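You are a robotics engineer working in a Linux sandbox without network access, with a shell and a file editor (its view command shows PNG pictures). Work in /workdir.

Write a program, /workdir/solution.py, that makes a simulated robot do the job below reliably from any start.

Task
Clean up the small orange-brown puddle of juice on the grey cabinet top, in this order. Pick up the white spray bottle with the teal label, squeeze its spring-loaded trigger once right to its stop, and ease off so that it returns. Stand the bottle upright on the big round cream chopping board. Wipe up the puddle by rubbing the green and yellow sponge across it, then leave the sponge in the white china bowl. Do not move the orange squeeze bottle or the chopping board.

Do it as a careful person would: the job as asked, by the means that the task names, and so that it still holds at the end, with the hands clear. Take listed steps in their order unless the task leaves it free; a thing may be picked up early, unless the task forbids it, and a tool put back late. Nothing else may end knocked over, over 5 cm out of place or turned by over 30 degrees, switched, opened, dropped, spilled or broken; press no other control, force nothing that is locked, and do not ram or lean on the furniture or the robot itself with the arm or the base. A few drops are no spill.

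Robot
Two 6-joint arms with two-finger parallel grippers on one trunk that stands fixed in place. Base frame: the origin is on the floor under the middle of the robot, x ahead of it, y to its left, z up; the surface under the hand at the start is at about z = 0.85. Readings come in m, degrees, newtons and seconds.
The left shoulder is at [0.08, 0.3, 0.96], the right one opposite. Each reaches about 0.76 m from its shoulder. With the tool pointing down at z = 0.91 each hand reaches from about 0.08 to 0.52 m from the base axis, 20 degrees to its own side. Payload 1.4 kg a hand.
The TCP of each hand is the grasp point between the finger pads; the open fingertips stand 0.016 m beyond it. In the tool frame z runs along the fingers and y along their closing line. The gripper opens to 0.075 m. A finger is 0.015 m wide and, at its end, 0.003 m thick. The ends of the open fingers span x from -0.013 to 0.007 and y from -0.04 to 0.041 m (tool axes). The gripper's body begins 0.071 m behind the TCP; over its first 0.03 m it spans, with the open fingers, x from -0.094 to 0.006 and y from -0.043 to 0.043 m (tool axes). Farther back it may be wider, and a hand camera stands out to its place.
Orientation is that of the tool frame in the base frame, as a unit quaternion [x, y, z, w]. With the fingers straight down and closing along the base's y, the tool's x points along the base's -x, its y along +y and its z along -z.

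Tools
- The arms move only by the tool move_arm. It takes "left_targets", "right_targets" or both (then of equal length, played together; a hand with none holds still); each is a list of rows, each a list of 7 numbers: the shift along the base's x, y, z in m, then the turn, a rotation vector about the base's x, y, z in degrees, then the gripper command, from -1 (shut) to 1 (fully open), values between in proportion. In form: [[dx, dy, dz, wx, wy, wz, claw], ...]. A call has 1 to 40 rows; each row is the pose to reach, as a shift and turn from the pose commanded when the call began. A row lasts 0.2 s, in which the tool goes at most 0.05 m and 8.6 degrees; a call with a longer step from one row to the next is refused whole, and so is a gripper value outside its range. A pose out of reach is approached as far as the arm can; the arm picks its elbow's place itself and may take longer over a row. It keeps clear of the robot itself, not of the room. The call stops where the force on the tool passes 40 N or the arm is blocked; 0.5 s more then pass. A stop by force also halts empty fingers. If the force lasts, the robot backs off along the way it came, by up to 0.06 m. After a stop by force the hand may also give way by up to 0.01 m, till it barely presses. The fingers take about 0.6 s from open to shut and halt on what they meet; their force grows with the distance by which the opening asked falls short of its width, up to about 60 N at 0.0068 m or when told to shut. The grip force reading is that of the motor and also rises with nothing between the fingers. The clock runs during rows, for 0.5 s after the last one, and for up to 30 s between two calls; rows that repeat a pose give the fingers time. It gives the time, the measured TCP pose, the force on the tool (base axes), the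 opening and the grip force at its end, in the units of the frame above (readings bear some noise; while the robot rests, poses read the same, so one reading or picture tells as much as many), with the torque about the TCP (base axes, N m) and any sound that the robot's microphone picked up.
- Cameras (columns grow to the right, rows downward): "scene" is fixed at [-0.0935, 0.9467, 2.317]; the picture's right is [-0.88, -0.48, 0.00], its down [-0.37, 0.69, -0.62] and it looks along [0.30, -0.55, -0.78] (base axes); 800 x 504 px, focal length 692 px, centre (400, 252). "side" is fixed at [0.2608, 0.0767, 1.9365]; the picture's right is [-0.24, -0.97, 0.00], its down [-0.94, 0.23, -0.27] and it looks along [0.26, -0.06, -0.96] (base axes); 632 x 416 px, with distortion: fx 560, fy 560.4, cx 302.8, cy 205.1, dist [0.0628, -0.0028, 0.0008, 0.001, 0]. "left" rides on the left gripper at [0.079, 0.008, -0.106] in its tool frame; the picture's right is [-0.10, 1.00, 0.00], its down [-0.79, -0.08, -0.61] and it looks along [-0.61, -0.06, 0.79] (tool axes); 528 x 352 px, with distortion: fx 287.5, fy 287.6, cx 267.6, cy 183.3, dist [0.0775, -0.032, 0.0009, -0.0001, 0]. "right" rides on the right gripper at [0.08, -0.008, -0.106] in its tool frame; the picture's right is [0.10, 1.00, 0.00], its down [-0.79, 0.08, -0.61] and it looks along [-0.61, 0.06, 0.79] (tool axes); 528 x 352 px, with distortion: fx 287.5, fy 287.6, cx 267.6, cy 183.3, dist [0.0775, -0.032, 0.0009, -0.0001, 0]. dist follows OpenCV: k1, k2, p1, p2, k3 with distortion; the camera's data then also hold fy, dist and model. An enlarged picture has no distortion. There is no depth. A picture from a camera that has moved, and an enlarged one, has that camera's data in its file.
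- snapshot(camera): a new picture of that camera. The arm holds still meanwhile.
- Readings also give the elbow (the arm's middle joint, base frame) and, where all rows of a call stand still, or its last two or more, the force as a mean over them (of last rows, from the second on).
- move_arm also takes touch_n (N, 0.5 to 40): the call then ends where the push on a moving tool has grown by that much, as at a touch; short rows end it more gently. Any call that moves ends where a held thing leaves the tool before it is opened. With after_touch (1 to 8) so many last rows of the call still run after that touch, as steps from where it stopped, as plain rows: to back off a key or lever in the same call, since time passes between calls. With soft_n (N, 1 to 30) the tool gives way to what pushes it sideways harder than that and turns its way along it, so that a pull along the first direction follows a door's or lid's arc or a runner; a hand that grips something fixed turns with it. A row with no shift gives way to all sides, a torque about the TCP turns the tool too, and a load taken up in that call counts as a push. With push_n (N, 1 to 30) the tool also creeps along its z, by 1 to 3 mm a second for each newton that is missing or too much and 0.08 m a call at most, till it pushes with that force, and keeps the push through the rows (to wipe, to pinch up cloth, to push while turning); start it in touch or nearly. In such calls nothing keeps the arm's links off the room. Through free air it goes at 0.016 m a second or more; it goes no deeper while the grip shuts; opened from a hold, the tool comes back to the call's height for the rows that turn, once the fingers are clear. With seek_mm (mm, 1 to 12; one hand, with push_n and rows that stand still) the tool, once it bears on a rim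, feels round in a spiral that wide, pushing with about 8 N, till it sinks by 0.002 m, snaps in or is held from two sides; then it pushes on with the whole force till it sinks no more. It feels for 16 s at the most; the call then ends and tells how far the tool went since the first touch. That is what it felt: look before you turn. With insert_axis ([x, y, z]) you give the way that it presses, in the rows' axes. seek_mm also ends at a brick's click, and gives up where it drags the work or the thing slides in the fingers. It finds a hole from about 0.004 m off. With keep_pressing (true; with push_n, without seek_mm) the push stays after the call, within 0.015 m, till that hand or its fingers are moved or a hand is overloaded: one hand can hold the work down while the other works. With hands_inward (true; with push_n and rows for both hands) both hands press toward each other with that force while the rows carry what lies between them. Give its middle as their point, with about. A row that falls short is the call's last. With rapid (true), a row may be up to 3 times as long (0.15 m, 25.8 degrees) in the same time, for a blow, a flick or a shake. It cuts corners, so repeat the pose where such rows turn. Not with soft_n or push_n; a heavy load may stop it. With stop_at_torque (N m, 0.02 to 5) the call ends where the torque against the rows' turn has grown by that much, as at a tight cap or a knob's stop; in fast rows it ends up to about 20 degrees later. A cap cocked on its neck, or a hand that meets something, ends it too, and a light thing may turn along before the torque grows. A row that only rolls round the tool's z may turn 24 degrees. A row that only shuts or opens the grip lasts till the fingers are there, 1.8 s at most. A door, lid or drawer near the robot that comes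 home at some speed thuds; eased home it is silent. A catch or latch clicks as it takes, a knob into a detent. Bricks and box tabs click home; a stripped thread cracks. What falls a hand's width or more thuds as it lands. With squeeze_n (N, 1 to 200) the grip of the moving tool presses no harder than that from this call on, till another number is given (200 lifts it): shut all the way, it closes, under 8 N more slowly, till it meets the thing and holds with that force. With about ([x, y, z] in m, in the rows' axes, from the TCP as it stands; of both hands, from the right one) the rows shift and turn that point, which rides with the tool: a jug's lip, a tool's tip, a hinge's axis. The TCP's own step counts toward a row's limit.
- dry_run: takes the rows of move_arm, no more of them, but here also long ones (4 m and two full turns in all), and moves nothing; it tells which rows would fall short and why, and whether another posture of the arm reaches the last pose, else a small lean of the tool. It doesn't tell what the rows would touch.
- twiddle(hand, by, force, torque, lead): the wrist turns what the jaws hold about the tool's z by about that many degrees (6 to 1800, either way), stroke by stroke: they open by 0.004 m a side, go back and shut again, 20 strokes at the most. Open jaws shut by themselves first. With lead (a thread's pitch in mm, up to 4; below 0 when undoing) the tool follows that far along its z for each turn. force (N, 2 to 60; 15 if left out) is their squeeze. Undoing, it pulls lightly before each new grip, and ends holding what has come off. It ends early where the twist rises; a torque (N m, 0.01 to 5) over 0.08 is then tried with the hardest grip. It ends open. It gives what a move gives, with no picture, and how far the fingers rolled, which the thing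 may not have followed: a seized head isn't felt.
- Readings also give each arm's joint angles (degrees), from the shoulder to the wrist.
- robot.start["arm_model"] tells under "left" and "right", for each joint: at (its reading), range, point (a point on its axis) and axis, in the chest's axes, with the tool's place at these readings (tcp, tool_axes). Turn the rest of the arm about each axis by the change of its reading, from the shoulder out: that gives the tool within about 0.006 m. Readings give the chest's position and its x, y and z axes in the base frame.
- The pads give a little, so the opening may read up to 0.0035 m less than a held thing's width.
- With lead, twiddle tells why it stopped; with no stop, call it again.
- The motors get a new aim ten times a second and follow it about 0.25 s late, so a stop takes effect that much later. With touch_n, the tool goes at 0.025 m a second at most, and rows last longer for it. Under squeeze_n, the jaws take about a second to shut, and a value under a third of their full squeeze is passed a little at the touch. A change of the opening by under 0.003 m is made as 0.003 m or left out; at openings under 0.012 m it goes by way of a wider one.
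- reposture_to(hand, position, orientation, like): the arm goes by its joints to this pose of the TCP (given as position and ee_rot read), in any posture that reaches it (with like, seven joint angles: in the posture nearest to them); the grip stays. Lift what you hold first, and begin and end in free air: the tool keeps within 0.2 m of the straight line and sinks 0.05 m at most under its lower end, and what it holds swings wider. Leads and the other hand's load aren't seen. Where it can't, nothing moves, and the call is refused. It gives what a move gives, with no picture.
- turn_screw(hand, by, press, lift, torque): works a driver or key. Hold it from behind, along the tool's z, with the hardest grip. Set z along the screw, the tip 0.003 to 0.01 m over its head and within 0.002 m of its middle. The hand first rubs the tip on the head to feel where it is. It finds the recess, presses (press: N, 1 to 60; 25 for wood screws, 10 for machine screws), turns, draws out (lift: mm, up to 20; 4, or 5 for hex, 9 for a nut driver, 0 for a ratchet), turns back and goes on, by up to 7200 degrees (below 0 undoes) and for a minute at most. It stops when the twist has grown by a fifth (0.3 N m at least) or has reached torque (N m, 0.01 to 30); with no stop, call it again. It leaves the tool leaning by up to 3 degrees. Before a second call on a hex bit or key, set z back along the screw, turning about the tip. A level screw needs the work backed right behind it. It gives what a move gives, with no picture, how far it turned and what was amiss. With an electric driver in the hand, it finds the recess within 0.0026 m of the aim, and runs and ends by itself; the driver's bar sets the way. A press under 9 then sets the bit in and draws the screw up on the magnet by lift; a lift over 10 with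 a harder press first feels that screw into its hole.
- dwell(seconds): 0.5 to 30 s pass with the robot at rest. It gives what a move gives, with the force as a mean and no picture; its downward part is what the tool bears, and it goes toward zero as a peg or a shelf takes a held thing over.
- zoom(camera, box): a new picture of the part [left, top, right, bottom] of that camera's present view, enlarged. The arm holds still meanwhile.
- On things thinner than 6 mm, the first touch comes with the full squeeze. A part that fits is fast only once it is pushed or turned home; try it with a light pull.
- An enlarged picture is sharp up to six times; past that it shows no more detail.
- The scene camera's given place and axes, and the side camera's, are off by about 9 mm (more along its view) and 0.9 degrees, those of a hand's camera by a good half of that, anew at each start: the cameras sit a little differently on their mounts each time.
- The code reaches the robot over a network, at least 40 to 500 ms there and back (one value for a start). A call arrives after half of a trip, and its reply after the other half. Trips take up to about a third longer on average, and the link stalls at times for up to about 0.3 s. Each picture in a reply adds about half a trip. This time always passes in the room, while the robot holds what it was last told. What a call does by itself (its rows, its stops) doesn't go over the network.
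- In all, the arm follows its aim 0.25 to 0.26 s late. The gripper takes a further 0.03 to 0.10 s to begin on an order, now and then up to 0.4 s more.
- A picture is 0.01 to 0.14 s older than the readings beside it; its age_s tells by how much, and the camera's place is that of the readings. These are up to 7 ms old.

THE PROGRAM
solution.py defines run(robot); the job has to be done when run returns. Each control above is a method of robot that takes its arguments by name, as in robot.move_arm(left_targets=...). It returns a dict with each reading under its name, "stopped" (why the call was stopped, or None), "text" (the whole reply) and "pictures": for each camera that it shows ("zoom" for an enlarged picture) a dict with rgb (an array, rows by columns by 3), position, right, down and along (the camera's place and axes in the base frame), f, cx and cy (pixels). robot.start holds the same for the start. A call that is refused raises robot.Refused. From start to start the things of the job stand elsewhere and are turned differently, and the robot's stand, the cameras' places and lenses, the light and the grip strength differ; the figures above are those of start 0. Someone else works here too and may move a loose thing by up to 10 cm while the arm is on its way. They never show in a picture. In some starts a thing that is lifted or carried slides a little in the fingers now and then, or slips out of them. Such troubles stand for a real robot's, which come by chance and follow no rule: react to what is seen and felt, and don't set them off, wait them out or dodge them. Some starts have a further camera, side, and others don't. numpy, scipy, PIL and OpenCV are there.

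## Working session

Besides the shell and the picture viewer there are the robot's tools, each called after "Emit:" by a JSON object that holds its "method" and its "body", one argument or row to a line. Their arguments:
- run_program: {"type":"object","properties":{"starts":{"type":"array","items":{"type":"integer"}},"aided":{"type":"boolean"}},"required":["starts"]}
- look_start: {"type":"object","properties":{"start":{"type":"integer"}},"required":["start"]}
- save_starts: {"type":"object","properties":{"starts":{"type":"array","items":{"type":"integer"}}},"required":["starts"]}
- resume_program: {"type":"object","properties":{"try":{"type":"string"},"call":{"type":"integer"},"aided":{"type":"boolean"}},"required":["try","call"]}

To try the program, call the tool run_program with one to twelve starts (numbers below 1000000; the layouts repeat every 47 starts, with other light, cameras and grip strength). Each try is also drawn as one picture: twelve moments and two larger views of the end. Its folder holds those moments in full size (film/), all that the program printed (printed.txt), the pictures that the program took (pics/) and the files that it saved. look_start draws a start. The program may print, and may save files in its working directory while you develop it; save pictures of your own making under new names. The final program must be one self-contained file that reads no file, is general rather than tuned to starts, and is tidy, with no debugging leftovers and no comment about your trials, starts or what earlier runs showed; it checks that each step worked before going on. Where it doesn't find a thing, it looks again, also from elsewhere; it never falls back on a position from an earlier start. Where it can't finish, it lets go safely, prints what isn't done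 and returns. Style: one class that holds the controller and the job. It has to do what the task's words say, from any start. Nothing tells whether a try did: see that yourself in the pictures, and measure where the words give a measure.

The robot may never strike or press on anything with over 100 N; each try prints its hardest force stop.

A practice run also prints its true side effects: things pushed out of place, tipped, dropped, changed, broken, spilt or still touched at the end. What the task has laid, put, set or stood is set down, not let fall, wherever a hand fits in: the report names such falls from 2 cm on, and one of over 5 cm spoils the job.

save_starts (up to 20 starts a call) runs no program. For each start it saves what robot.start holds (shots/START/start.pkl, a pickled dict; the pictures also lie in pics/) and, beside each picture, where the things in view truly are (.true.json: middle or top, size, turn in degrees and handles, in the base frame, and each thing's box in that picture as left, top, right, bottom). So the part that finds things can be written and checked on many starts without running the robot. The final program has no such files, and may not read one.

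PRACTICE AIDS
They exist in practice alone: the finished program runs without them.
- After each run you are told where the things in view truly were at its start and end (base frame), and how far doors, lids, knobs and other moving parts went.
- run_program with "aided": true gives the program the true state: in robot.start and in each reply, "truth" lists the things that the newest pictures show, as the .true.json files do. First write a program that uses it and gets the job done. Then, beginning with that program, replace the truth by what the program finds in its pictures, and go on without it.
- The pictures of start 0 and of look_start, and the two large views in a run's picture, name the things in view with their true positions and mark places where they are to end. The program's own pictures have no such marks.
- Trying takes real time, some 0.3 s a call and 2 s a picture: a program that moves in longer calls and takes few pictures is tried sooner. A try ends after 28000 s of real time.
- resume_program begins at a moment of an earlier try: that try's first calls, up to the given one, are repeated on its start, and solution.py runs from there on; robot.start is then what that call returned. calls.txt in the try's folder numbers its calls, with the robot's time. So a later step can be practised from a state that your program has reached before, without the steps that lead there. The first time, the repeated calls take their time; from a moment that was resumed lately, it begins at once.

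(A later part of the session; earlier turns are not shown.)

```bash
cd /workdir && ls && wc -l src/*.py && cat src/d_job.py
```

```text
build.py
core0.py
ed.py
exp.py
lg.sh
lib.py
mont.py
old
pics
runs
shots
solution.py
src
st1.py
start0
summ.py
t1.py
t2.py
t3.py
t4.py
t5.py
tv.py
v
   99 src/a_head.py
   99 src/b_arm.py
  390 src/c_vision.py
  804 src/d_job.py
   92 src/z_debug.py
 1484 total
# ---------------------------------------------------------------- controller and job

SURE = 0.45                                 # score from which a thing counts as seen
PARKED = {"left": np.array([-5.0, -50, 135, 33, 0, 0]), "right": np.array([18.0, -50, 135, 33, 0, 0])}
BACK = np.array([0.0, 0.0, -1.0])           # the way a tool withdraws, in its own frame
HEAD = shift(0.002, 0, 0.254)               # where the spray bottle is held
TRIGGER = shift(0.014, 0, 0.204)            # middle between its trigger and the back of its collar
CARRY_HEIGHT = 0.045                        # of the bottle's foot above the top
HOLD_WIDTH = {BOTTLE: (0.019, 0.029), SPONGE: (0.022, 0.064)}
PINCH_WIDTH = (0.036, 0.0555)               # across the collar and the trigger at its stop
BOTTLE_WEIGHT = 6.4


class Cleaner:
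    """Drives both arms, keeps track of the things and does the job step by step."""

    def __init__(self, robot):
        self.robot, self.now = robot, robot.start
        self.random = np.random.default_rng(0)
        self.command = {hand: self.tool(hand) for hand in HANDS}        # pose the robot was told
        self.aim = {hand: self.joints(hand) for hand in HANDS}          # posture that is meant by it
        self.bias = {hand: np.zeros(6) for hand in HANDS}
        self.lead = {hand: np.zeros(6) for hand in HANDS}
        self.load = dict.fromkeys(HANDS, 0.0)
        self.opening = dict.fromkeys(HANDS, OPEN)
        self.mount = {hand: shift() for hand in HANDS}                  # error of each hand camera
        self.offset = {camera: np.zeros(3) for camera in ("scene", "side") if camera in robot.start["pictures"]}
        self.grey = {}
        self.things, self.puddle = {}, None
        self.held = {}                                                  # hand: (name, pose in the tool)
        self.right_edge = place_of(self.tool("right"))[Y] - 0.055       # bounds of what is known to be free
        self.far_edge = 0.7
        self.to_do = ["squeeze the trigger", "stand the bottle on the board", "wipe up the puddle",
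                      "leave the sponge in the bowl"]

    # ------------------------------------------------------------ readings

    def tool(self, hand):
        return pose_from(self.now[hand + "_position"], Rotation.from_quat(self.now[hand + "_ee_rot"]))

    def joints(self, hand):
        return joints_for(hand, self.tool(hand))

    def aimed(self, hand):
        return tool_pose(hand, self.aim[hand])

    def width(self, hand):
        return self.now[hand + "_grip_width"]

    def holds(self, hand):
        """Whether the hand still has its load; a lost one is forgotten."""
        if hand in self.held and self.width(hand) < 0.012:
            print(f"The {self.held.pop(hand)[0]} slipped out of the {hand} hand.")
            self.load[hand], self.bias[hand] = 0.0, np.zeros(6)
        return hand in self.held

    # ------------------------------------------------------------ moving

    def send(self, hand, poses, **options):
        """Command tool poses, one for each row; false if the call was cut short or the load was lost."""
        start, had_load = self.command[hand], hand in self.held
        rows = np.column_stack([place_of(poses) - place_of(start),
                                (rotation_of(poses) * rotation_of(start).inv()).as_rotvec(degrees=True),
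                                np.full(len(poses), 2 * self.opening[hand] / OPEN - 1)])
        self.now = self.robot.move_arm(**{hand + "_targets": rows.tolist()}, **options)
        self.command[hand] = poses[-1]
        cut_short = self.now["stopped"] or "out of reach" in self.now["text"]
        if cut_short:
            self.command[hand], self.aim[hand] = self.tool(hand), self.joints(hand)
        if self.now["stopped"]:
            self.command[OTHER[hand]] = self.tool(OTHER[hand])
        return self.holds(hand) == had_load and not cut_short

    def follow(self, hand, path, load=None, **options):
        """Play postures with sag and friction fed forward; false if the move was cut short."""
        path = np.clip(path, LOWEST - (0, 0, 3, 0, 0, 0), HIGHEST)
        loads = np.linspace(self.load[hand], self.load[hand] if load is None else load, len(path) + 1)[1:]
        leads = []
        for step in np.diff(np.vstack([self.joints(hand), path]), axis=0):
            self.lead[hand] = np.clip(self.lead[hand] + 2.5 * step, -FRICTION, FRICTION)
            leads.append(self.lead[hand])
        told = np.clip(path + sag(hand, path, loads) + self.bias[hand] + leads, LOWEST - (0, 0, 4, 0, 0, 0), HIGHEST)
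        poses = [self.command[hand]]
        for pose in tool_pose(hand, told):
            poses.extend(between(poses[-1], pose, 0.048, 8.3))
        self.load[hand], self.aim[hand] = loads[-1], path[-1]
        return all(self.send(hand, np.array(poses[first:first + 40]), **options)
                   for first in range(1, len(poses), 40))

    def stay(self, hand, rows=1, **options):
        return self.follow(hand, [self.aim[hand]] * rows, **options)

    def grip(self, hand, opening, **options):
        """Move only the fingers."""
        self.opening[hand] = opening
        self.send(hand, np.array([self.command[hand]] * 2), **options)

    def settle(self, hand, tolerance=0.002):
        """Trim the command until the tool is read where it is meant to be."""
        for _ in range(3):
            if apart(self.tool(hand), self.aimed(hand))[0] < tolerance:
                break
            self.bias[hand] = np.clip(self.bias[hand] + 0.6 * (self.aim[hand] - self.joints(hand)), -2.5, 2.5)
            if not self.stay(hand, 2):
                return False
        return True

    def straight(self, hand, goal, step=0.012):
        return joints_for(hand, between(self.aimed(hand), goal, step, 300 * step))

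    def line(self, hand, goal, step=0.012, **options):
        return self.follow(hand, self.straight(hand, goal, step), **options)

    def body(self, hand, joints):
        """Spheres that cover an arm and its load."""
        if hand in self.held:
            return arm_spheres(hand, joints, self.width(hand), spheres_of(*self.held[hand]))
        return arm_spheres(hand, joints)

    def standing(self, ignore=()):
        """Spheres that cover the things which no hand holds."""
        ignore = [*ignore, *(name for name, _ in self.held.values())]
        return np.vstack([np.zeros((0, 4))] + [spheres_of(name, pose) for name, pose in self.things.items()
                                               if name not in ignore])

    def clearance(self, hand, joints, ignore=()):
        """Gap between the arm, in each posture, and all that it should not touch."""
        gaps = np.zeros(np.shape(joints)[:-1])
        walls = [block((0.22, -2, 0), (2, self.right_edge - 0.03, 1.4)), block((0.5, 0.47, 0), (2, 2, 1.4)),
                 block((self.far_edge + 0.03, -2, 0), (2, 2, 2)), block((0.45, -2, 1.42), (2, 2, 2))]
        if BOARD in self.things and BOARD not in ignore:
            walls.append((self.things[BOARD], (BOARD_RADIUS, BOARD_RADIUS, BOARD_HEIGHT), BOARD_RADIUS))
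        others = self.standing(ignore)
        if OTHER[hand] not in ignore:
            others = np.vstack([others, np.column_stack(self.body(OTHER[hand], self.aim[OTHER[hand]]))])
        for first in range(0, gaps.size, 200):
            centres, radii = self.body(hand, np.reshape(joints, (-1, 6))[first:first + 200])
            gap = np.min([solid_distance(wall, centres) for wall in walls], axis=0)
            gap = (np.minimum(gap, centres[..., Z] - TOP + 0.04 * ("top" in ignore)) - radii).min(axis=-1)
            near = others[np.all((others[:, :3] > centres.min(axis=(0, 1)) - 0.14)
                                 & (others[:, :3] < centres.max(axis=(0, 1)) + 0.14), axis=1)]
            if len(near):
                gap = np.minimum(gap, sphere_gap((centres, radii), (near[:, :3], near[:, 3])))
            gaps.flat[first:first + 200] = gap
        return gaps

    def crowding(self, hand, joints, ignore=()):
        """Cost of coming close to things; the last axis of postures is one move."""
        gap = self.clearance(hand, joints, ignore).min(axis=-1)
        return np.where(gap < 0.002, np.inf, 8 * ramp(gap, 0.04, 0.0) ** 3)

    def route(self, hand, goal):
        """Corners of a short way in joint space that keeps well clear, or None."""
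        start = self.aim[hand]
        needed = min(0.008, self.clearance(hand, np.array([start, goal])).min() - 0.003)

        def rate(corners, count):
            share = np.linspace(0, 1, count, endpoint=False)[:, None]
            joints = (corners[:, :-1, None] + share * np.diff(corners, axis=1)[:, :, None]).reshape(len(corners), -1, 6)
            steps = np.repeat(norm(np.diff(corners, axis=1), axis=-1) / count, count, axis=1)
            gap = self.clearance(hand, joints)
            cost = steps * (1 + 30 * ramp(gap, 0.045, 0.0) ** 2 + 1e4 * np.maximum(needed - gap, 0))
            return cost.sum(axis=1), gap.min(axis=1), steps.sum(axis=1)

        best = np.linspace(start, goal, 4)
        for rounds, spread in enumerate((12, 30, 8, 40, 15, 6, 50, 20, 8, None)):
            cost, gap, length = np.ravel(rate(best[None], 25))
            if gap >= needed and (cost <= 1.3 * length or rounds >= 3):
                return best
            if spread is None:
                return None
            trials = np.repeat(best[None], 80, axis=0)
            trials[1:, 1:3] += spread * self.random.normal(size=(79, 1, 6))
            trials[1:, 1:3] += spread * self.random.normal(size=(79, 2, 6)) / 2
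            trials[:, 1:3] = np.clip(trials[:, 1:3], LOWEST + 3, HIGHEST - 3)
            best = trials[rate(trials, 12)[0].argmin()]

    def travel(self, hand, goal):
        """Go to a posture through free air."""
        if np.abs(goal - self.aim[hand]).max() < 0.1:
            return True
        corners = self.route(hand, goal)
        if corners is None:
            self.step_clear(hand)
            corners = self.route(hand, goal)
        if corners is None:
            return False
        dense = np.vstack([np.linspace(a, b, 40) for a, b in zip(corners, corners[1:])])
        poses = tool_pose(hand, dense)
        distance, angle = apart(poses[1:], poses[:-1])
        pace = 0.35 + 0.65 * ramp(self.clearance(hand, dense[1:]), 0.02, 0.07)
        rows = np.max([distance / 0.035, angle / 7, np.abs(np.diff(dense, axis=0)).max(axis=1) / 8], axis=0) / pace
        clock = np.r_[0, np.cumsum(rows)]
        times = np.linspace(0, clock[-1], int(clock[-1]) + 2)[1:]
        return self.follow(hand, np.column_stack([np.interp(times, clock, joint) for joint in dense.T]))

    def step_clear(self, hand):
        """Make the short straight move that frees the hand best."""
        here = self.aimed(hand)
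        way, distance, rise, lean = combinations(range(0, 360, 30), (0, 0.03, 0.06), (0, 0.03, 0.06), (0, -15))
        share = np.linspace(0.2, 1, 5)[:, None]
        lever = turn(Z, self.aim[hand][0])
        moves = (shift(*place_of(here)) @ turn(Z, way) @ shift(share * distance, 0, share * rise) @ turn(Z, -way)
                 @ lever @ turn(Y, share * lean) @ inv(lever) @ shift(*-place_of(here)) @ here)
        joints = joints_for(hand, moves)
        gain = np.minimum(self.clearance(hand, joints, ("top", BOARD)), 0.05).mean(axis=0) + 0.1 * rise
        gain -= 0.01 * distance + 1e-5 * np.abs(lean) + (slack(joints).min(axis=0) < 0)
        return self.line(hand, moves[-1, gain.argmax()])

    def park(self, hand):
        return self.travel(hand, PARKED[hand])

    # ------------------------------------------------------------ looking

    def fixed_view(self, camera, picture):
        view = make_view(picture, shift(*self.offset[camera]))
        view["grey"] = self.grey.get(camera, view["grey"])
        view["grey"] = self.grey[camera] = top_colour(view)
        return view

    def zoom(self, camera, low, high):
        """Enlarged view of a box in the room from a fixed camera."""
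        whole = make_view(self.robot.start["pictures"][camera], shift(*self.offset[camera]))
        pixels = project(whole, np.array(list(product(*zip(low, high)))))
        size = np.array(whole["rgb"].shape[1::-1])
        corner = np.clip(pixels.min(axis=0), 0, size - 60)
        box = np.r_[corner, np.clip(pixels.max(axis=0), corner + 60, size)].astype(int)
        return self.fixed_view(camera, self.robot.zoom(camera=camera, box=box.tolist())["pictures"]["zoom"])

    def overview(self, camera):
        return self.zoom(camera, (0.40, -0.44, TOP), (0.80, 0.36, TOP + 0.2))

    def hand_view(self, hand):
        tool = self.tool(hand)
        view = make_view(self.robot.snapshot(camera=hand)["pictures"][hand], tool @ self.mount[hand] @ inv(tool))
        view["covers"] = [carry(tool, finger(side, self.width(hand), 0.08, 0.001)) for side in (-1, 1)]
        view["covers"].append(carry(tool, slab([(0.007, -0.069), (-0.06, -0.069), (0.007, -0.085)], 0.058)))
        return view

    def screened(self, view, *names):
        """The view, told of the arms and of the other things that may hide the named ones."""
        arms = [np.column_stack(self.body(hand, self.joints(hand))) + (0, 0, 0, 0.006) for hand in HANDS]
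        return dict(view, screens=np.vstack([self.standing(names)] + ([] if view["covers"] else arms)))

    def calibrate(self, hand):
        """Find from the open fingertips how the hand's camera sits on its mount."""
        tool = self.tool(hand)
        roots = carry(tool, slab([(0.012, -0.015), (-0.05, -0.015), (0.012, -0.05)], 0.07))
        view = dict(self.hand_view(hand), covers=[roots])
        guesses = tool @ shift(*combinations((-0.005, 0, 0.005), (-0.005, 0, 0.005), [0]))
        agreed, seen = max((fit_outline(view, FINGERTIPS, guess, [0.005] * 3 + [0.3] * 3) for guess in guesses),
                           key=lambda fit: fit[0])
        if agreed > 0.4:
            self.mount[hand] = inv(seen) @ tool @ self.mount[hand]
        return agreed > 0.6

    def note(self, name, pose):
        self.things[name] = pose
        radius = {BOARD: 0.11, BOWL: BOWL_RADIUS, SAUCE: 0.027, SPONGE: 0.031, BOTTLE: 0.029}[name]
        self.right_edge = min(self.right_edge, pose[Y, 3] - radius)
        self.far_edge = max(self.far_edge, pose[X, 3] + radius)

    def level_at(self, place):
        """Height of the surface under a point."""
        on_board = norm((place - place_of(self.things[BOARD]))[..., :2], axis=-1) < BOARD_RADIUS
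        return TOP + BOARD_HEIGHT * on_board

    def spot(self, view, name):
        """Best (score, pose) of a thing in a view: where it was, or else anywhere."""
        view, shape, found = self.screened(view, name), SHAPES[name], [(0.0, None)]
< truncated lines 302-560 >
...[:, :2], axis=1) - BOARD_RADIUS)
        from_puddle = norm((places - self.puddle.mean(axis=0))[:, :2], axis=1)
        return ramp(inside, -0.04, 0.0) * ramp(from_rim, 0.03, 0.07) * ramp(from_puddle, 0.04, 0.09)

    def squeeze_trigger(self, hand):
        """One try at pinching the trigger to its stop with the free hand and letting it return."""
        other = OTHER[hand]
        for station, pinch in self.stations(hand):
            arrived = self.carry_bottle(hand, station)
            if arrived is not None:
                break
        else:
            raise RuntimeError("there is no room to squeeze the trigger")
        ready = station @ pinch @ shift(*0.1 * BACK)
        if not arrived or not self.travel(other, joints_for(other, ready)) or not self.holds(hand):
            return False
        seen = self.close_in(other, BOTTLE, station, pinch, BACK, [(0.04, 0.004), (0.0, 0.003)])
        squeezed = False
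        if seen is not None and self.holds(hand):
            self.grip(other, 0.0, squeeze_n=200)
            squeezed = PINCH_WIDTH[0] < self.width(other) < PINCH_WIDTH[1]
            self.grip(other, OPEN)
        self.line(other, self.aimed(other) @ shift(*apart(self.aimed(other), ready)[0] * BACK))
        return squeezed

    def set_down(self, hand, poses, joints, cost):
        """Stand the bottle under the cheapest of these poses that it can be carried to; None if there is none."""
        order = np.argsort(cost)[:min(300, np.isfinite(cost).sum())]
        leaving = joints_for(hand, tool_pose(hand, joints[order])[:, None] @ shift(z=[0, -0.05, -0.1]))
        cost = cost[order] + self.crowding(hand, leaving, ("top", BOARD)) + strain(leaving).max(axis=1) / 4
        for pose in poses[order[np.argsort(cost)][:np.isfinite(cost).sum()]]:
            board = self.things[BOARD]
            arrived = self.carry_bottle(hand, pose)
            if arrived is None:
                continue
            self.look(BOARD)
            if not arrived or apart(board, self.things[BOARD])[0] > 0.02:
                return False
            drop = pose[Z, 3] - self.level_at(place_of(pose))
            if not (self.line(hand, shift(z=-drop) @ self.aimed(hand), 0.005) and self.stay(hand, 6, load=0.0)):
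                return False
            self.bias[hand] = np.zeros(6)
            self.stay(hand)
            self.release(hand, BACK, 0.1)
            return True
        return None

    def stand_on_board(self, hand):
        """One try at standing the bottle on the board, or else where the other hand can take it."""
        board, other = place_of(self.things[BOARD]), OTHER[hand]
        dx, dy, headings = combinations(np.arange(-0.1, 0.101, 0.01), np.arange(-0.1, 0.101, 0.01), range(-80, 81, 8))
        spots = self.bottle_spots(hand, board[X] + dx, board[Y] + dy, headings, TOP + CARRY_HEIGHT)
        off_centre = np.where(np.hypot(dx, dy) > 0.101, np.inf, (np.hypot(dx, dy) / 0.05) ** 2)
        if self.set_down(hand, *spots[:2], spots[2] + off_centre) is not None:
            return HANDS
        xs, ys, headings = combinations(np.arange(0.46, 0.74, 0.02), np.arange(-0.16, 0.24, 0.02), range(-60, 61, 10))
        poses, joints, cost = self.bottle_spots(hand, xs, ys, headings, TOP + CARRY_HEIGHT)
        taking = joints_for(other, tool_pose(hand, joints))
        cost += 2 * strain(taking + sag(other, taking, BOTTLE_WEIGHT))
        cost += np.where(self.footing(place_of(poses)) < 0.95, np.inf, 0)
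        if self.set_down(hand, poses, joints, cost) is None:
            raise RuntimeError("the board is out of reach")
        return [other]

    def bottle_is_on_board(self):
        self.find(BOARD, BOTTLE)
        gap = place_of(self.things[BOTTLE]) - place_of(self.things[BOARD])
        return norm(gap[:2]) < BOARD_RADIUS - 0.055 and tilt_of(self.things[BOTTLE]) < 10

    def do_bottle(self):
        hand, takers = None, HANDS
        for _ in range(14):
            if hand is None:
                hand = self.pick_bottle(takers)
            elif "squeeze the trigger" in self.to_do:
                if self.squeeze_trigger(hand):
                    self.to_do.remove("squeeze the trigger")
            else:
                self.park(OTHER[hand])
                if self.holds(hand):
                    takers = self.stand_on_board(hand)
            if hand is not None and not self.holds(hand):
                if self.opening[hand] < OPEN:
                    self.release(hand, BACK, 0.1)
                self.look(BOTTLE)
                for each in (OTHER[hand], hand):
                    self.park(each)
                hand = None
                if "squeeze the trigger" not in self.to_do and self.bottle_is_on_board():
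                    return self.to_do.remove("stand the bottle on the board")
        raise RuntimeError("the spray bottle could not be handled")

    # ------------------------------------------------------------ the sponge

    def sponge_grasps(self, hand):
        """Best (cost, grasp, way out) across the sponge's width."""
        end, skew, pitch, lean, along, steep = combinations(
            (0, 180), (-8, 0, 8), range(38, 111, 6), range(-24, 25, 6), (-0.012, 0.0, 0.012), (0.3, 1.0))
        grasps = turn(Z, end) @ shift(along, 0, 0.008) @ pointing(skew, pitch, lean)
        away = carry(turn(Y, steep * (90 - pitch)), BACK)
        tools = self.things[SPONGE] @ grasps
        joints = joints_for(hand, np.stack([tools @ shift(*(gap * away).T) for gap in (0, 0.035, 0.07)], axis=1))
        cost = strain(joints).max(axis=1) + (skew / 7) ** 2 + (lean / 12) ** 2 + ((pitch - 48) / 35) ** 2
        cost += (along / 0.02) ** 2 + steep / 2
        order = np.argsort(cost)[:min(2500, np.isfinite(cost).sum())]
        if not len(order):
            return np.inf, None, None
        cost[order] += self.crowding(hand, joints[order], (SPONGE, "top", OTHER[hand]))
        best = order[cost[order].argmin()]
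        return cost[best], grasps[best], away[best]

    def pick_sponge(self, hand):
        """One try at lifting the sponge."""
        self.find(SPONGE)
        self.look(SAUCE, BOWL)
        cost, grasp, away = self.sponge_grasps(hand)
        if not np.isfinite(cost):
            raise RuntimeError("the sponge is out of reach")
        seen = self.reach_for(hand, SPONGE, grasp, away, 0.07, [(0.045, 0.003), (0.0, 0.004)])
        if seen is None:
            return
        resting = levelled(SHAPES[SPONGE], seen, self.level_at(place_of(seen)))
        if self.take_hold(hand, SPONGE, inv(self.aimed(hand)) @ resting, 14):
            self.line(hand, self.aimed(hand) @ shift(*0.035 * away), 0.008)
        else:
            self.release(hand, away, 0.07)

    def strokes(self, hand, points):
        """Poses of the tool that rub the sponge to and fro over the points, clear of all else."""
        in_tool, board, middle = self.held[hand][1], place_of(self.things[BOARD]), points.mean(axis=0)
        options = []
        for heading, scale in product(range(0, 360, 15), (1.0, 0.6)):
            frame = shift(*middle[:2], TOP + 0.014) @ turn(Z, heading)
            length, width = np.abs(carry(inv(frame), points)[:, :2]).max(axis=0)
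            lane, swing = scale * max(0.008, length - 0.018), scale * (width + 0.018)
            corners = frame @ shift(lane * np.array([0, 0, 1, 1, 0, -1, -1, 0, 0]), swing * (-1) ** np.arange(9))
            poses = np.concatenate([corners[:1]] + [between(a, b, 0.012, 5) for a, b in zip(corners, corners[1:])])
            rim = norm((carry(poses, SHAPES[SPONGE]["parts"][0][1]) - board)[..., :2], axis=-1).min(axis=1)
            outward = (place_of(poses) - board) * (1, 1, 0)
            outward *= (np.maximum(BOARD_RADIUS + 0.004 - rim, 0) / norm(outward, axis=1))[:, None]
            joints = joints_for(hand, shift(*outward.T) @ poses @ inv(in_tool))
            cost = strain(joints).max() + np.abs(joints[0] - self.aim[hand]).max() / 150 + 4 * (1 - scale)
            if np.isfinite(cost):
                options.append((cost + self.crowding(hand, joints[::3], ("top", BOARD)), joints))
        cost, joints = min(options, key=lambda option: option[0], default=(np.inf, None))
        if not np.isfinite(cost):
            raise RuntimeError("the puddle is out of reach")
        return joints

    def juice_left(self):
        """Points in and round the puddle that are still wet, or None if no camera sees them all."""
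        middle = self.puddle.mean(axis=0)
        grid = surface_grid(*(middle[:2, None] + (-0.055, 0.056)), 0.002)
        near = (norm(grid - middle, axis=-1) < 0.055) & (self.level_at(grid) == TOP)
        near &= norm(grid - place_of(self.things[BOARD]), axis=-1) > BOARD_RADIUS + 0.025
        wet, covered = np.zeros_like(near), np.zeros_like(near)
        for camera in self.offset:
            juice, seen = juice_on_top(self.screened(self.zoom(camera, middle - 0.12, middle + 0.12)), grid)
            seen = cv2.erode(seen.astype(np.uint8), np.ones((7, 7), np.uint8)) > 0
            wet |= (cv2.blur(juice, (3, 3)) > 0.15) & seen & near
            covered |= seen
        if wet.sum() < 8 and covered[near].mean() < 0.9:
            return None
        return grid[wet] if wet.sum() >= 8 else grid[:0, 0]

    def wipe(self, hand, points, force):
        """Rub the sponge across the points and lift it; false if that was cut short."""
        path = self.strokes(hand, points)
        start = tool_pose(hand, path[0])
        done = (self.travel(hand, joints_for(hand, shift(z=0.035) @ start))
                and self.line(hand, start, 0.007) and self.stay(hand, 2, load=-force) and self.follow(hand, path))
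        self.stay(hand, 2, load=0.0)
        return self.line(hand, shift(z=0.04) @ self.aimed(hand)) and done

    def check_puddle(self, hand):
        """Move the sponge out of the cameras' way and give the points that are still wet."""
        here, middle = self.aimed(hand), self.puddle.mean(axis=0)
        view = make_view(self.robot.start["pictures"]["scene"], shift(*self.offset["scene"]))
        rays = np.linspace(middle, view["place"], 40)
        dx, dy, dz = combinations(np.arange(-0.16, 0.17, 0.04), np.arange(-0.16, 0.17, 0.04), (0.0, 0.04))
        joints = joints_for(hand, shift(dx, dy, dz) @ here)
        blocking = ramp(sphere_gap(self.body(hand, joints), (rays, np.zeros(len(rays)))), 0.08, 0.02)
        cost = strain(joints) + self.crowding(hand, joints[:, None], ("top",)) + 6 * blocking + np.hypot(dx, dy)
        cost += 1 - self.footing(place_of(tool_pose(hand, joints))) + 5 * dz
        for index in np.argsort(cost)[[0, 4, 12]]:
            if np.isfinite(cost[index]) and self.travel(hand, joints[index]):
                points = self.juice_left()
                if points is not None:
                    return points
        return self.puddle

    def put_in_bowl(self, hand):
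        """One try at setting the sponge down in the bowl."""
        self.look(SAUCE, BOWL)
        bowl, in_tool = self.things[BOWL], self.held[hand][1]
        heading, tip, lean, dx, dy = combinations(range(0, 360, 10), range(-60, 61, 10), (-30, -15, 0, 15, 30),
                                                  (-0.012, 0.0), (0.0, 0.012))
        tilted = turn(Z, heading) @ turn(X, lean) @ turn(Y, tip)
        height = 0.034 + 0.02 * np.sin(np.radians(tilt_of(tilted)))
        tools = shift(*place_of(bowl)) @ shift(dx, dy, height) @ tilted @ inv(in_tool)
        joints = joints_for(hand, np.stack([shift(z=rise) @ tools for rise in (0, 0.03, 0.065)], axis=1))
        cost = strain(joints).max(axis=1) + (tip / 30) ** 2 + (lean / 20) ** 2 + np.hypot(dx, dy) / 0.03
        order = np.argsort(cost)[:min(2500, np.isfinite(cost).sum())]
        rim = spheres_of(BOWL, bowl)
        gap = sphere_gap(arm_spheres(hand, joints[order, 0]), (rim[:, :3], rim[:, 3]))
        cost[order] += self.crowding(hand, joints[order], (BOWL, "top")) + 6 * ramp(gap, 0.006, -0.01)
        if not np.isfinite(cost[order]).any():
            raise RuntimeError("the bowl is out of reach")
        best = order[cost[order].argmin()]
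        if not self.travel(hand, joints[best, -1]) or not self.settle(hand, 0.004):
            return
        self.look(BOWL)
        if apart(bowl, self.things[BOWL])[0] < 0.015 and self.line(hand, tools[best], 0.007):
            self.release(hand, self.aimed(hand)[Z, :3], 0.065)

    def sponge_is_in_bowl(self):
        self.look(BOWL)
        middle = place_of(self.things[BOWL]) + (0, 0, 0.045)
        for camera in self.offset:
            view = self.zoom(camera, middle - 0.12, middle + 0.12)
            inside = np.vstack([lathe((0.0, radius)) for radius in (0.01, 0.02, 0.03, 0.04)]) + middle
            if sample(colour_map(view, "sponge"), project(view, inside)).mean() > 0.3:
                return True
        return False

    def do_sponge(self):
        hand = min(HANDS, key=lambda each: norm(place_of(self.things[BOWL]) - BASES[each]))
        wet, rounds = None, 0
        for _ in range(20):
            if not self.holds(hand):
                self.pick_sponge(hand)
            elif "wipe up the puddle" in self.to_do and rounds < 5:
                if self.wipe(hand, self.puddle if wet is None else wet, 4.0 + rounds):
                    wet, rounds = self.check_puddle(hand), rounds + 1
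                    if not len(wet):
                        self.to_do.remove("wipe up the puddle")
            else:
                self.put_in_bowl(hand)
            if not self.holds(hand):
                if self.opening[hand] < OPEN:
                    self.release(hand, self.aimed(hand)[Z, :3], 0.04)
                self.park(hand)
                if rounds and self.sponge_is_in_bowl():
                    return self.to_do.remove("leave the sponge in the bowl")
        raise RuntimeError("the sponge could not be handled")

    # ------------------------------------------------------------ the whole job

    def let_go(self):
        """Set down what is still held and draw both arms back."""
        for hand in HANDS:
            if self.holds(hand):
                name, in_tool = self.held[hand]
                pose = self.aimed(hand) @ in_tool
                drop = pose[Z, 3] - levelled(SHAPES[name], pose, self.level_at(place_of(pose)))[Z, 3]
                self.line(hand, shift(z=-drop) @ self.aimed(hand), 0.005)
                self.stay(hand, 6, load=0.0)
                self.release(hand, BACK, 0.08)
        for hand in HANDS:
            self.park(hand)

    def work(self):
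        try:
            self.prepare()
            self.find(*SHAPES)
            self.locate_puddle()
            self.do_bottle()
            self.do_sponge()
        except (RuntimeError, self.robot.Refused) as trouble:
            print("Stopping:", trouble)
        self.let_go()
        print("Not done: " + "; ".join(self.to_do) + "." if self.to_do else "The job is done.")


def run(robot):
    Cleaner(robot).work()
```

```bash
cd /workdir && cat src/a_head.py src/b_arm.py
```

```text
"""Squeeze a spray bottle, stand it on a board, wipe up a puddle and put the sponge in a bowl.

Lengths are in metres, angles in degrees and forces in newtons. A pose is a 4 x 4 matrix; most
helpers also take stacks of them. The fixed cameras give the layout, and every grasp is then
guided by the camera on that hand.
"""
from itertools import product

import cv2
import numpy as np
from numpy.linalg import inv, norm
from scipy.ndimage import map_coordinates
from scipy.spatial.transform import Rotation

X, Y, Z = range(3)
HANDS = ("left", "right")
OTHER = {"left": "right", "right": "left"}
TOP = 0.85                                  # height of the cabinet top
AREA = ((0.34, 0.90), (-0.50, 0.50))        # the part of it in front of the robot
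OPEN = 0.075                                # widest opening of a gripper
BOARD_RADIUS, BOARD_HEIGHT = 0.178, 0.016
BOWL_RADIUS, BOWL_HEIGHT = 0.079, 0.056


# ---------------------------------------------------------------- poses

def shift(x=0.0, y=0.0, z=0.0):
    offset = np.stack(np.broadcast_arrays(x, y, z), axis=-1)
    pose = np.tile(np.eye(4), offset.shape[:-1] + (1, 1))
    pose[..., :3, 3] = offset
    return pose


def turn(axis, degrees):
    angle, a, b = np.radians(degrees), (axis + 1) % 3, (axis + 2) % 3
    pose = np.tile(np.eye(4), np.shape(angle) + (1, 1))
    pose[..., a, a] = pose[..., b, b] = np.cos(angle)
    pose[..., b, a], pose[..., a, b] = np.sin(angle), -np.sin(angle)
    return pose


def pose_from(position, rotation):
    pose = shift(*np.transpose(position))
    pose[..., :3, :3] = rotation.as_matrix()
    return pose


def pointing(heading, pitch, lean=0.0):
    """Tool orientation that faces `heading`, dips by `pitch` and leans sideways by `lean`."""
    return turn(Z, heading) @ turn(X, lean) @ turn(Y, 90.0 + pitch)


def place_of(pose):
    return pose[..., :3, 3]


def rotation_of(pose):
    return Rotation.from_matrix(pose[..., :3, :3])


def heading_of(pose):
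    return np.degrees(np.arctan2(pose[..., 1, 0], pose[..., 0, 0]))


def tilt_of(pose):
    return np.degrees(np.arccos(np.clip(pose[..., 2, 2], -1, 1)))


def carry(pose, points):
    """Points given in the frame of `pose`, expressed in the outer frame."""
    origin = place_of(pose) if np.ndim(points) == 1 else place_of(pose)[..., None, :]
    return points @ np.swapaxes(pose[..., :3, :3], -1, -2) + origin


def apart(a, b):
    """Distance and angle between poses."""
    cosine = ((a[..., :3, :3] * b[..., :3, :3]).sum(axis=(-1, -2)) - 1) / 2
    return norm(place_of(a) - place_of(b), axis=-1), np.degrees(np.arccos(np.clip(cosine, -1, 1)))


def between(a, b, step, angle_step):
    """Poses on the straight way from a to b, without a."""
    distance, angle = apart(a, b)
    count = int(max(1, np.ceil(distance / step), np.ceil(angle / angle_step)))
    share = np.arange(1, count + 1)[:, None] / count
    swing = (rotation_of(b) * rotation_of(a).inv()).as_rotvec()
    return pose_from(place_of(a) + share * (place_of(b) - place_of(a)),
                     Rotation.from_rotvec(share * swing) * rotation_of(a))


def combinations(*ranges):
    """One flat array for each range; together they list every combination of values."""
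    return [grid.ravel() for grid in np.meshgrid(*ranges, indexing="ij")]


def ramp(value, low, high):
    return np.clip((value - low) / (high - low), 0, 1)


# ---------------------------------------------------------------- the arms

# Joints: swing, shoulder, elbow, wrist pitch, wrist yaw, wrist roll.
BASES = {"left": np.array([0.06, 0.3, 0.96]), "right": np.array([0.06, -0.3, 0.96])}
UPPER_ARM, FOREARM, WRIST, TOOL = 0.264, np.array([-0.06, 0.0, 0.245]), 0.074, np.array([0.044, 0.0, 0.1663])
LOWEST = np.array([-100.0, -86.0, 25.0, -87.0, -87.0, -116.0])
HIGHEST = np.array([100.0, 116.0, 172.0, 87.0, 87.0, 116.0])
STIFFNESS = np.radians([80.0, 80.0, 80.0, 10.0, 10.0, 10.0])    # N m for each degree of deflection
FRICTION = np.array([0.2, 0.6, 0.55, 0.4, 0.25, 0.25])          # degrees by which a joint trails

# Spheres (x, y, z, radius) that cover the upper arm, forearm, wrist and gripper, each in its frame.
LINK_SPHERES = [
    [(0, 0, z, 0.04) for z in (0.07, 0.12, 0.17, 0.22)],
    [(0, 0, 0, 0.045), (-0.035, 0, 0.03, 0.04)] + [(-0.06, 0, z, 0.032) for z in (0.07, 0.11, 0.15, 0.2)],
    [(0, 0, 0, 0.04), (-0.045, 0, 0.03, 0.035), (-0.057, 0, 0.074, 0.038)],
    [(-0.044, 0, z, 0.033) for z in (-0.11, -0.14, -0.17)]
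    + [(x, y, -0.08, 0.019) for x in (-0.01, -0.044, -0.078) for y in (-0.04, 0, 0.04)]
    + [(x, 0, -0.12, 0.014) for x in (0.0, 0.025, 0.05)] + [(0.085, 0, -0.118, 0.025)]]
FINGER_SPHERES = [(0, 0.002, 0.01, 0.007), (-0.001, 0.004, -0.006, 0.008), (-0.018, 0.004, -0.006, 0.008),
                  (-0.003, 0.006, -0.027, 0.01), (-0.036, 0.006, -0.027, 0.01),
                  (-0.005, 0.008, -0.05, 0.012), (-0.032, 0.008, -0.05, 0.012), (-0.06, 0.008, -0.05, 0.012)]


def link_poses(hand, joints):
    swing, shoulder, elbow, pitch, yaw, roll = np.moveaxis(joints, -1, 0)
    upper = shift(*BASES[hand]) @ turn(Z, swing) @ shift(0.02) @ turn(Y, shoulder)
    fore = upper @ shift(z=UPPER_ARM) @ turn(Y, elbow)
    wrist = fore @ shift(*FOREARM) @ turn(Y, pitch)
    return upper, fore, wrist, wrist @ shift(z=WRIST) @ turn(X, yaw) @ turn(Z, roll) @ shift(*TOOL)


def tool_pose(hand, joints):
    return link_poses(hand, joints)[-1]


def joints_for(hand, tool):
    """Joint angles for tool poses; out of reach, the elbow comes out beyond its limit."""
    x, y, z = np.moveaxis(carry(tool, -TOOL) - BASES[hand], -1, 0)
    swing = np.arctan2(y, x)
    local = turn(Z, -np.degrees(swing)) @ tool
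    pitch = np.arctan2(local[..., 0, 2], local[..., 2, 2]) % (2 * np.pi)
    out, up = np.hypot(x, y) - 0.02 - WRIST * np.sin(pitch), z - WRIST * np.cos(pitch)
    fore = norm(FOREARM)
    bend = np.arccos(np.clip((out ** 2 + up ** 2 - UPPER_ARM ** 2 - fore ** 2) / (2 * UPPER_ARM * fore), -1, 1))
    shoulder = np.arctan2(out, up) - np.arctan2(fore * np.sin(bend), UPPER_ARM + fore * np.cos(bend))
    elbow = bend - np.arctan2(FOREARM[0], FOREARM[2])
    yaw, roll = -np.arcsin(np.clip(local[..., 1, 2], -1, 1)), np.arctan2(local[..., 1, 0], local[..., 1, 1])
    return np.degrees(np.stack([swing, shoulder, elbow, pitch - shoulder - elbow, yaw, roll], axis=-1))


def sag(hand, joints, load):
    """Extra command with which the soft joints bear a downward force at the TCP."""
    nudged = tool_pose(hand, joints[..., None, :] + 0.01 * np.eye(6))[..., 2, 3]
    lever = (nudged - tool_pose(hand, joints)[..., None, 2, 3]) / np.radians(0.01)
    return lever * np.asarray(load)[..., None] / STIFFNESS


def slack(joints):
    """Degrees left to the nearest joint limit."""
    return np.minimum(joints - LOWEST, HIGHEST - joints).min(axis=-1)


def strain(joints):
    """Cost of a posture: it grows near the joint limits and as the arm stretches."""
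    cost = ramp(slack(joints), 12, 0) ** 2 + ramp(joints[..., 2], 60, 25) ** 2
    return np.where(slack(joints) < 0, np.inf, cost)


def arm_spheres(hand, joints, opening=OPEN, held=()):
    """Centres and radii of the spheres that cover an arm and what it holds."""
    fingers = [(x, side * (opening / 2 + y), z, r) for x, y, z, r in FINGER_SPHERES for side in (-1, 1)]
    groups = [np.array(group) for group in LINK_SPHERES[:3] + [LINK_SPHERES[3] + fingers + list(held)]]
    centres = [carry(pose, group[:, :3]) for pose, group in zip(link_poses(hand, joints), groups)]
    return np.concatenate(centres, axis=-2), np.vstack(groups)[:, 3]


def solid_distance(solid, points):
    """Signed distance to a solid (pose, half sizes, radius of its upright edges)."""
    pose, half, corner = solid
    x, y, z = np.moveaxis(np.abs((points - place_of(pose)) @ pose[:3, :3]) - half, -1, 0)

    def joined(a, b):
        return np.sqrt(np.maximum(a, 0) ** 2 + np.maximum(b, 0) ** 2) + np.minimum(np.maximum(a, b), 0)

    return joined(joined(x + corner, y + corner) - corner, z)


def sphere_gap(first, second):
    """Smallest gap between two sets of spheres."""
    (a, a_radii), (b, b_radii) = first, second
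    squares = (a ** 2).sum(-1)[..., None] + (b ** 2).sum(-1)[..., None, :] - 2 * a @ np.swapaxes(b, -1, -2)
    return (np.sqrt(np.maximum(squares, 0)) - a_radii[:, None] - b_radii).min(axis=(-1, -2))


def block(low, high):
    low, high = np.array(low), np.array(high)
    return shift(*(low + high) / 2), (high - low) / 2, 0.0
```

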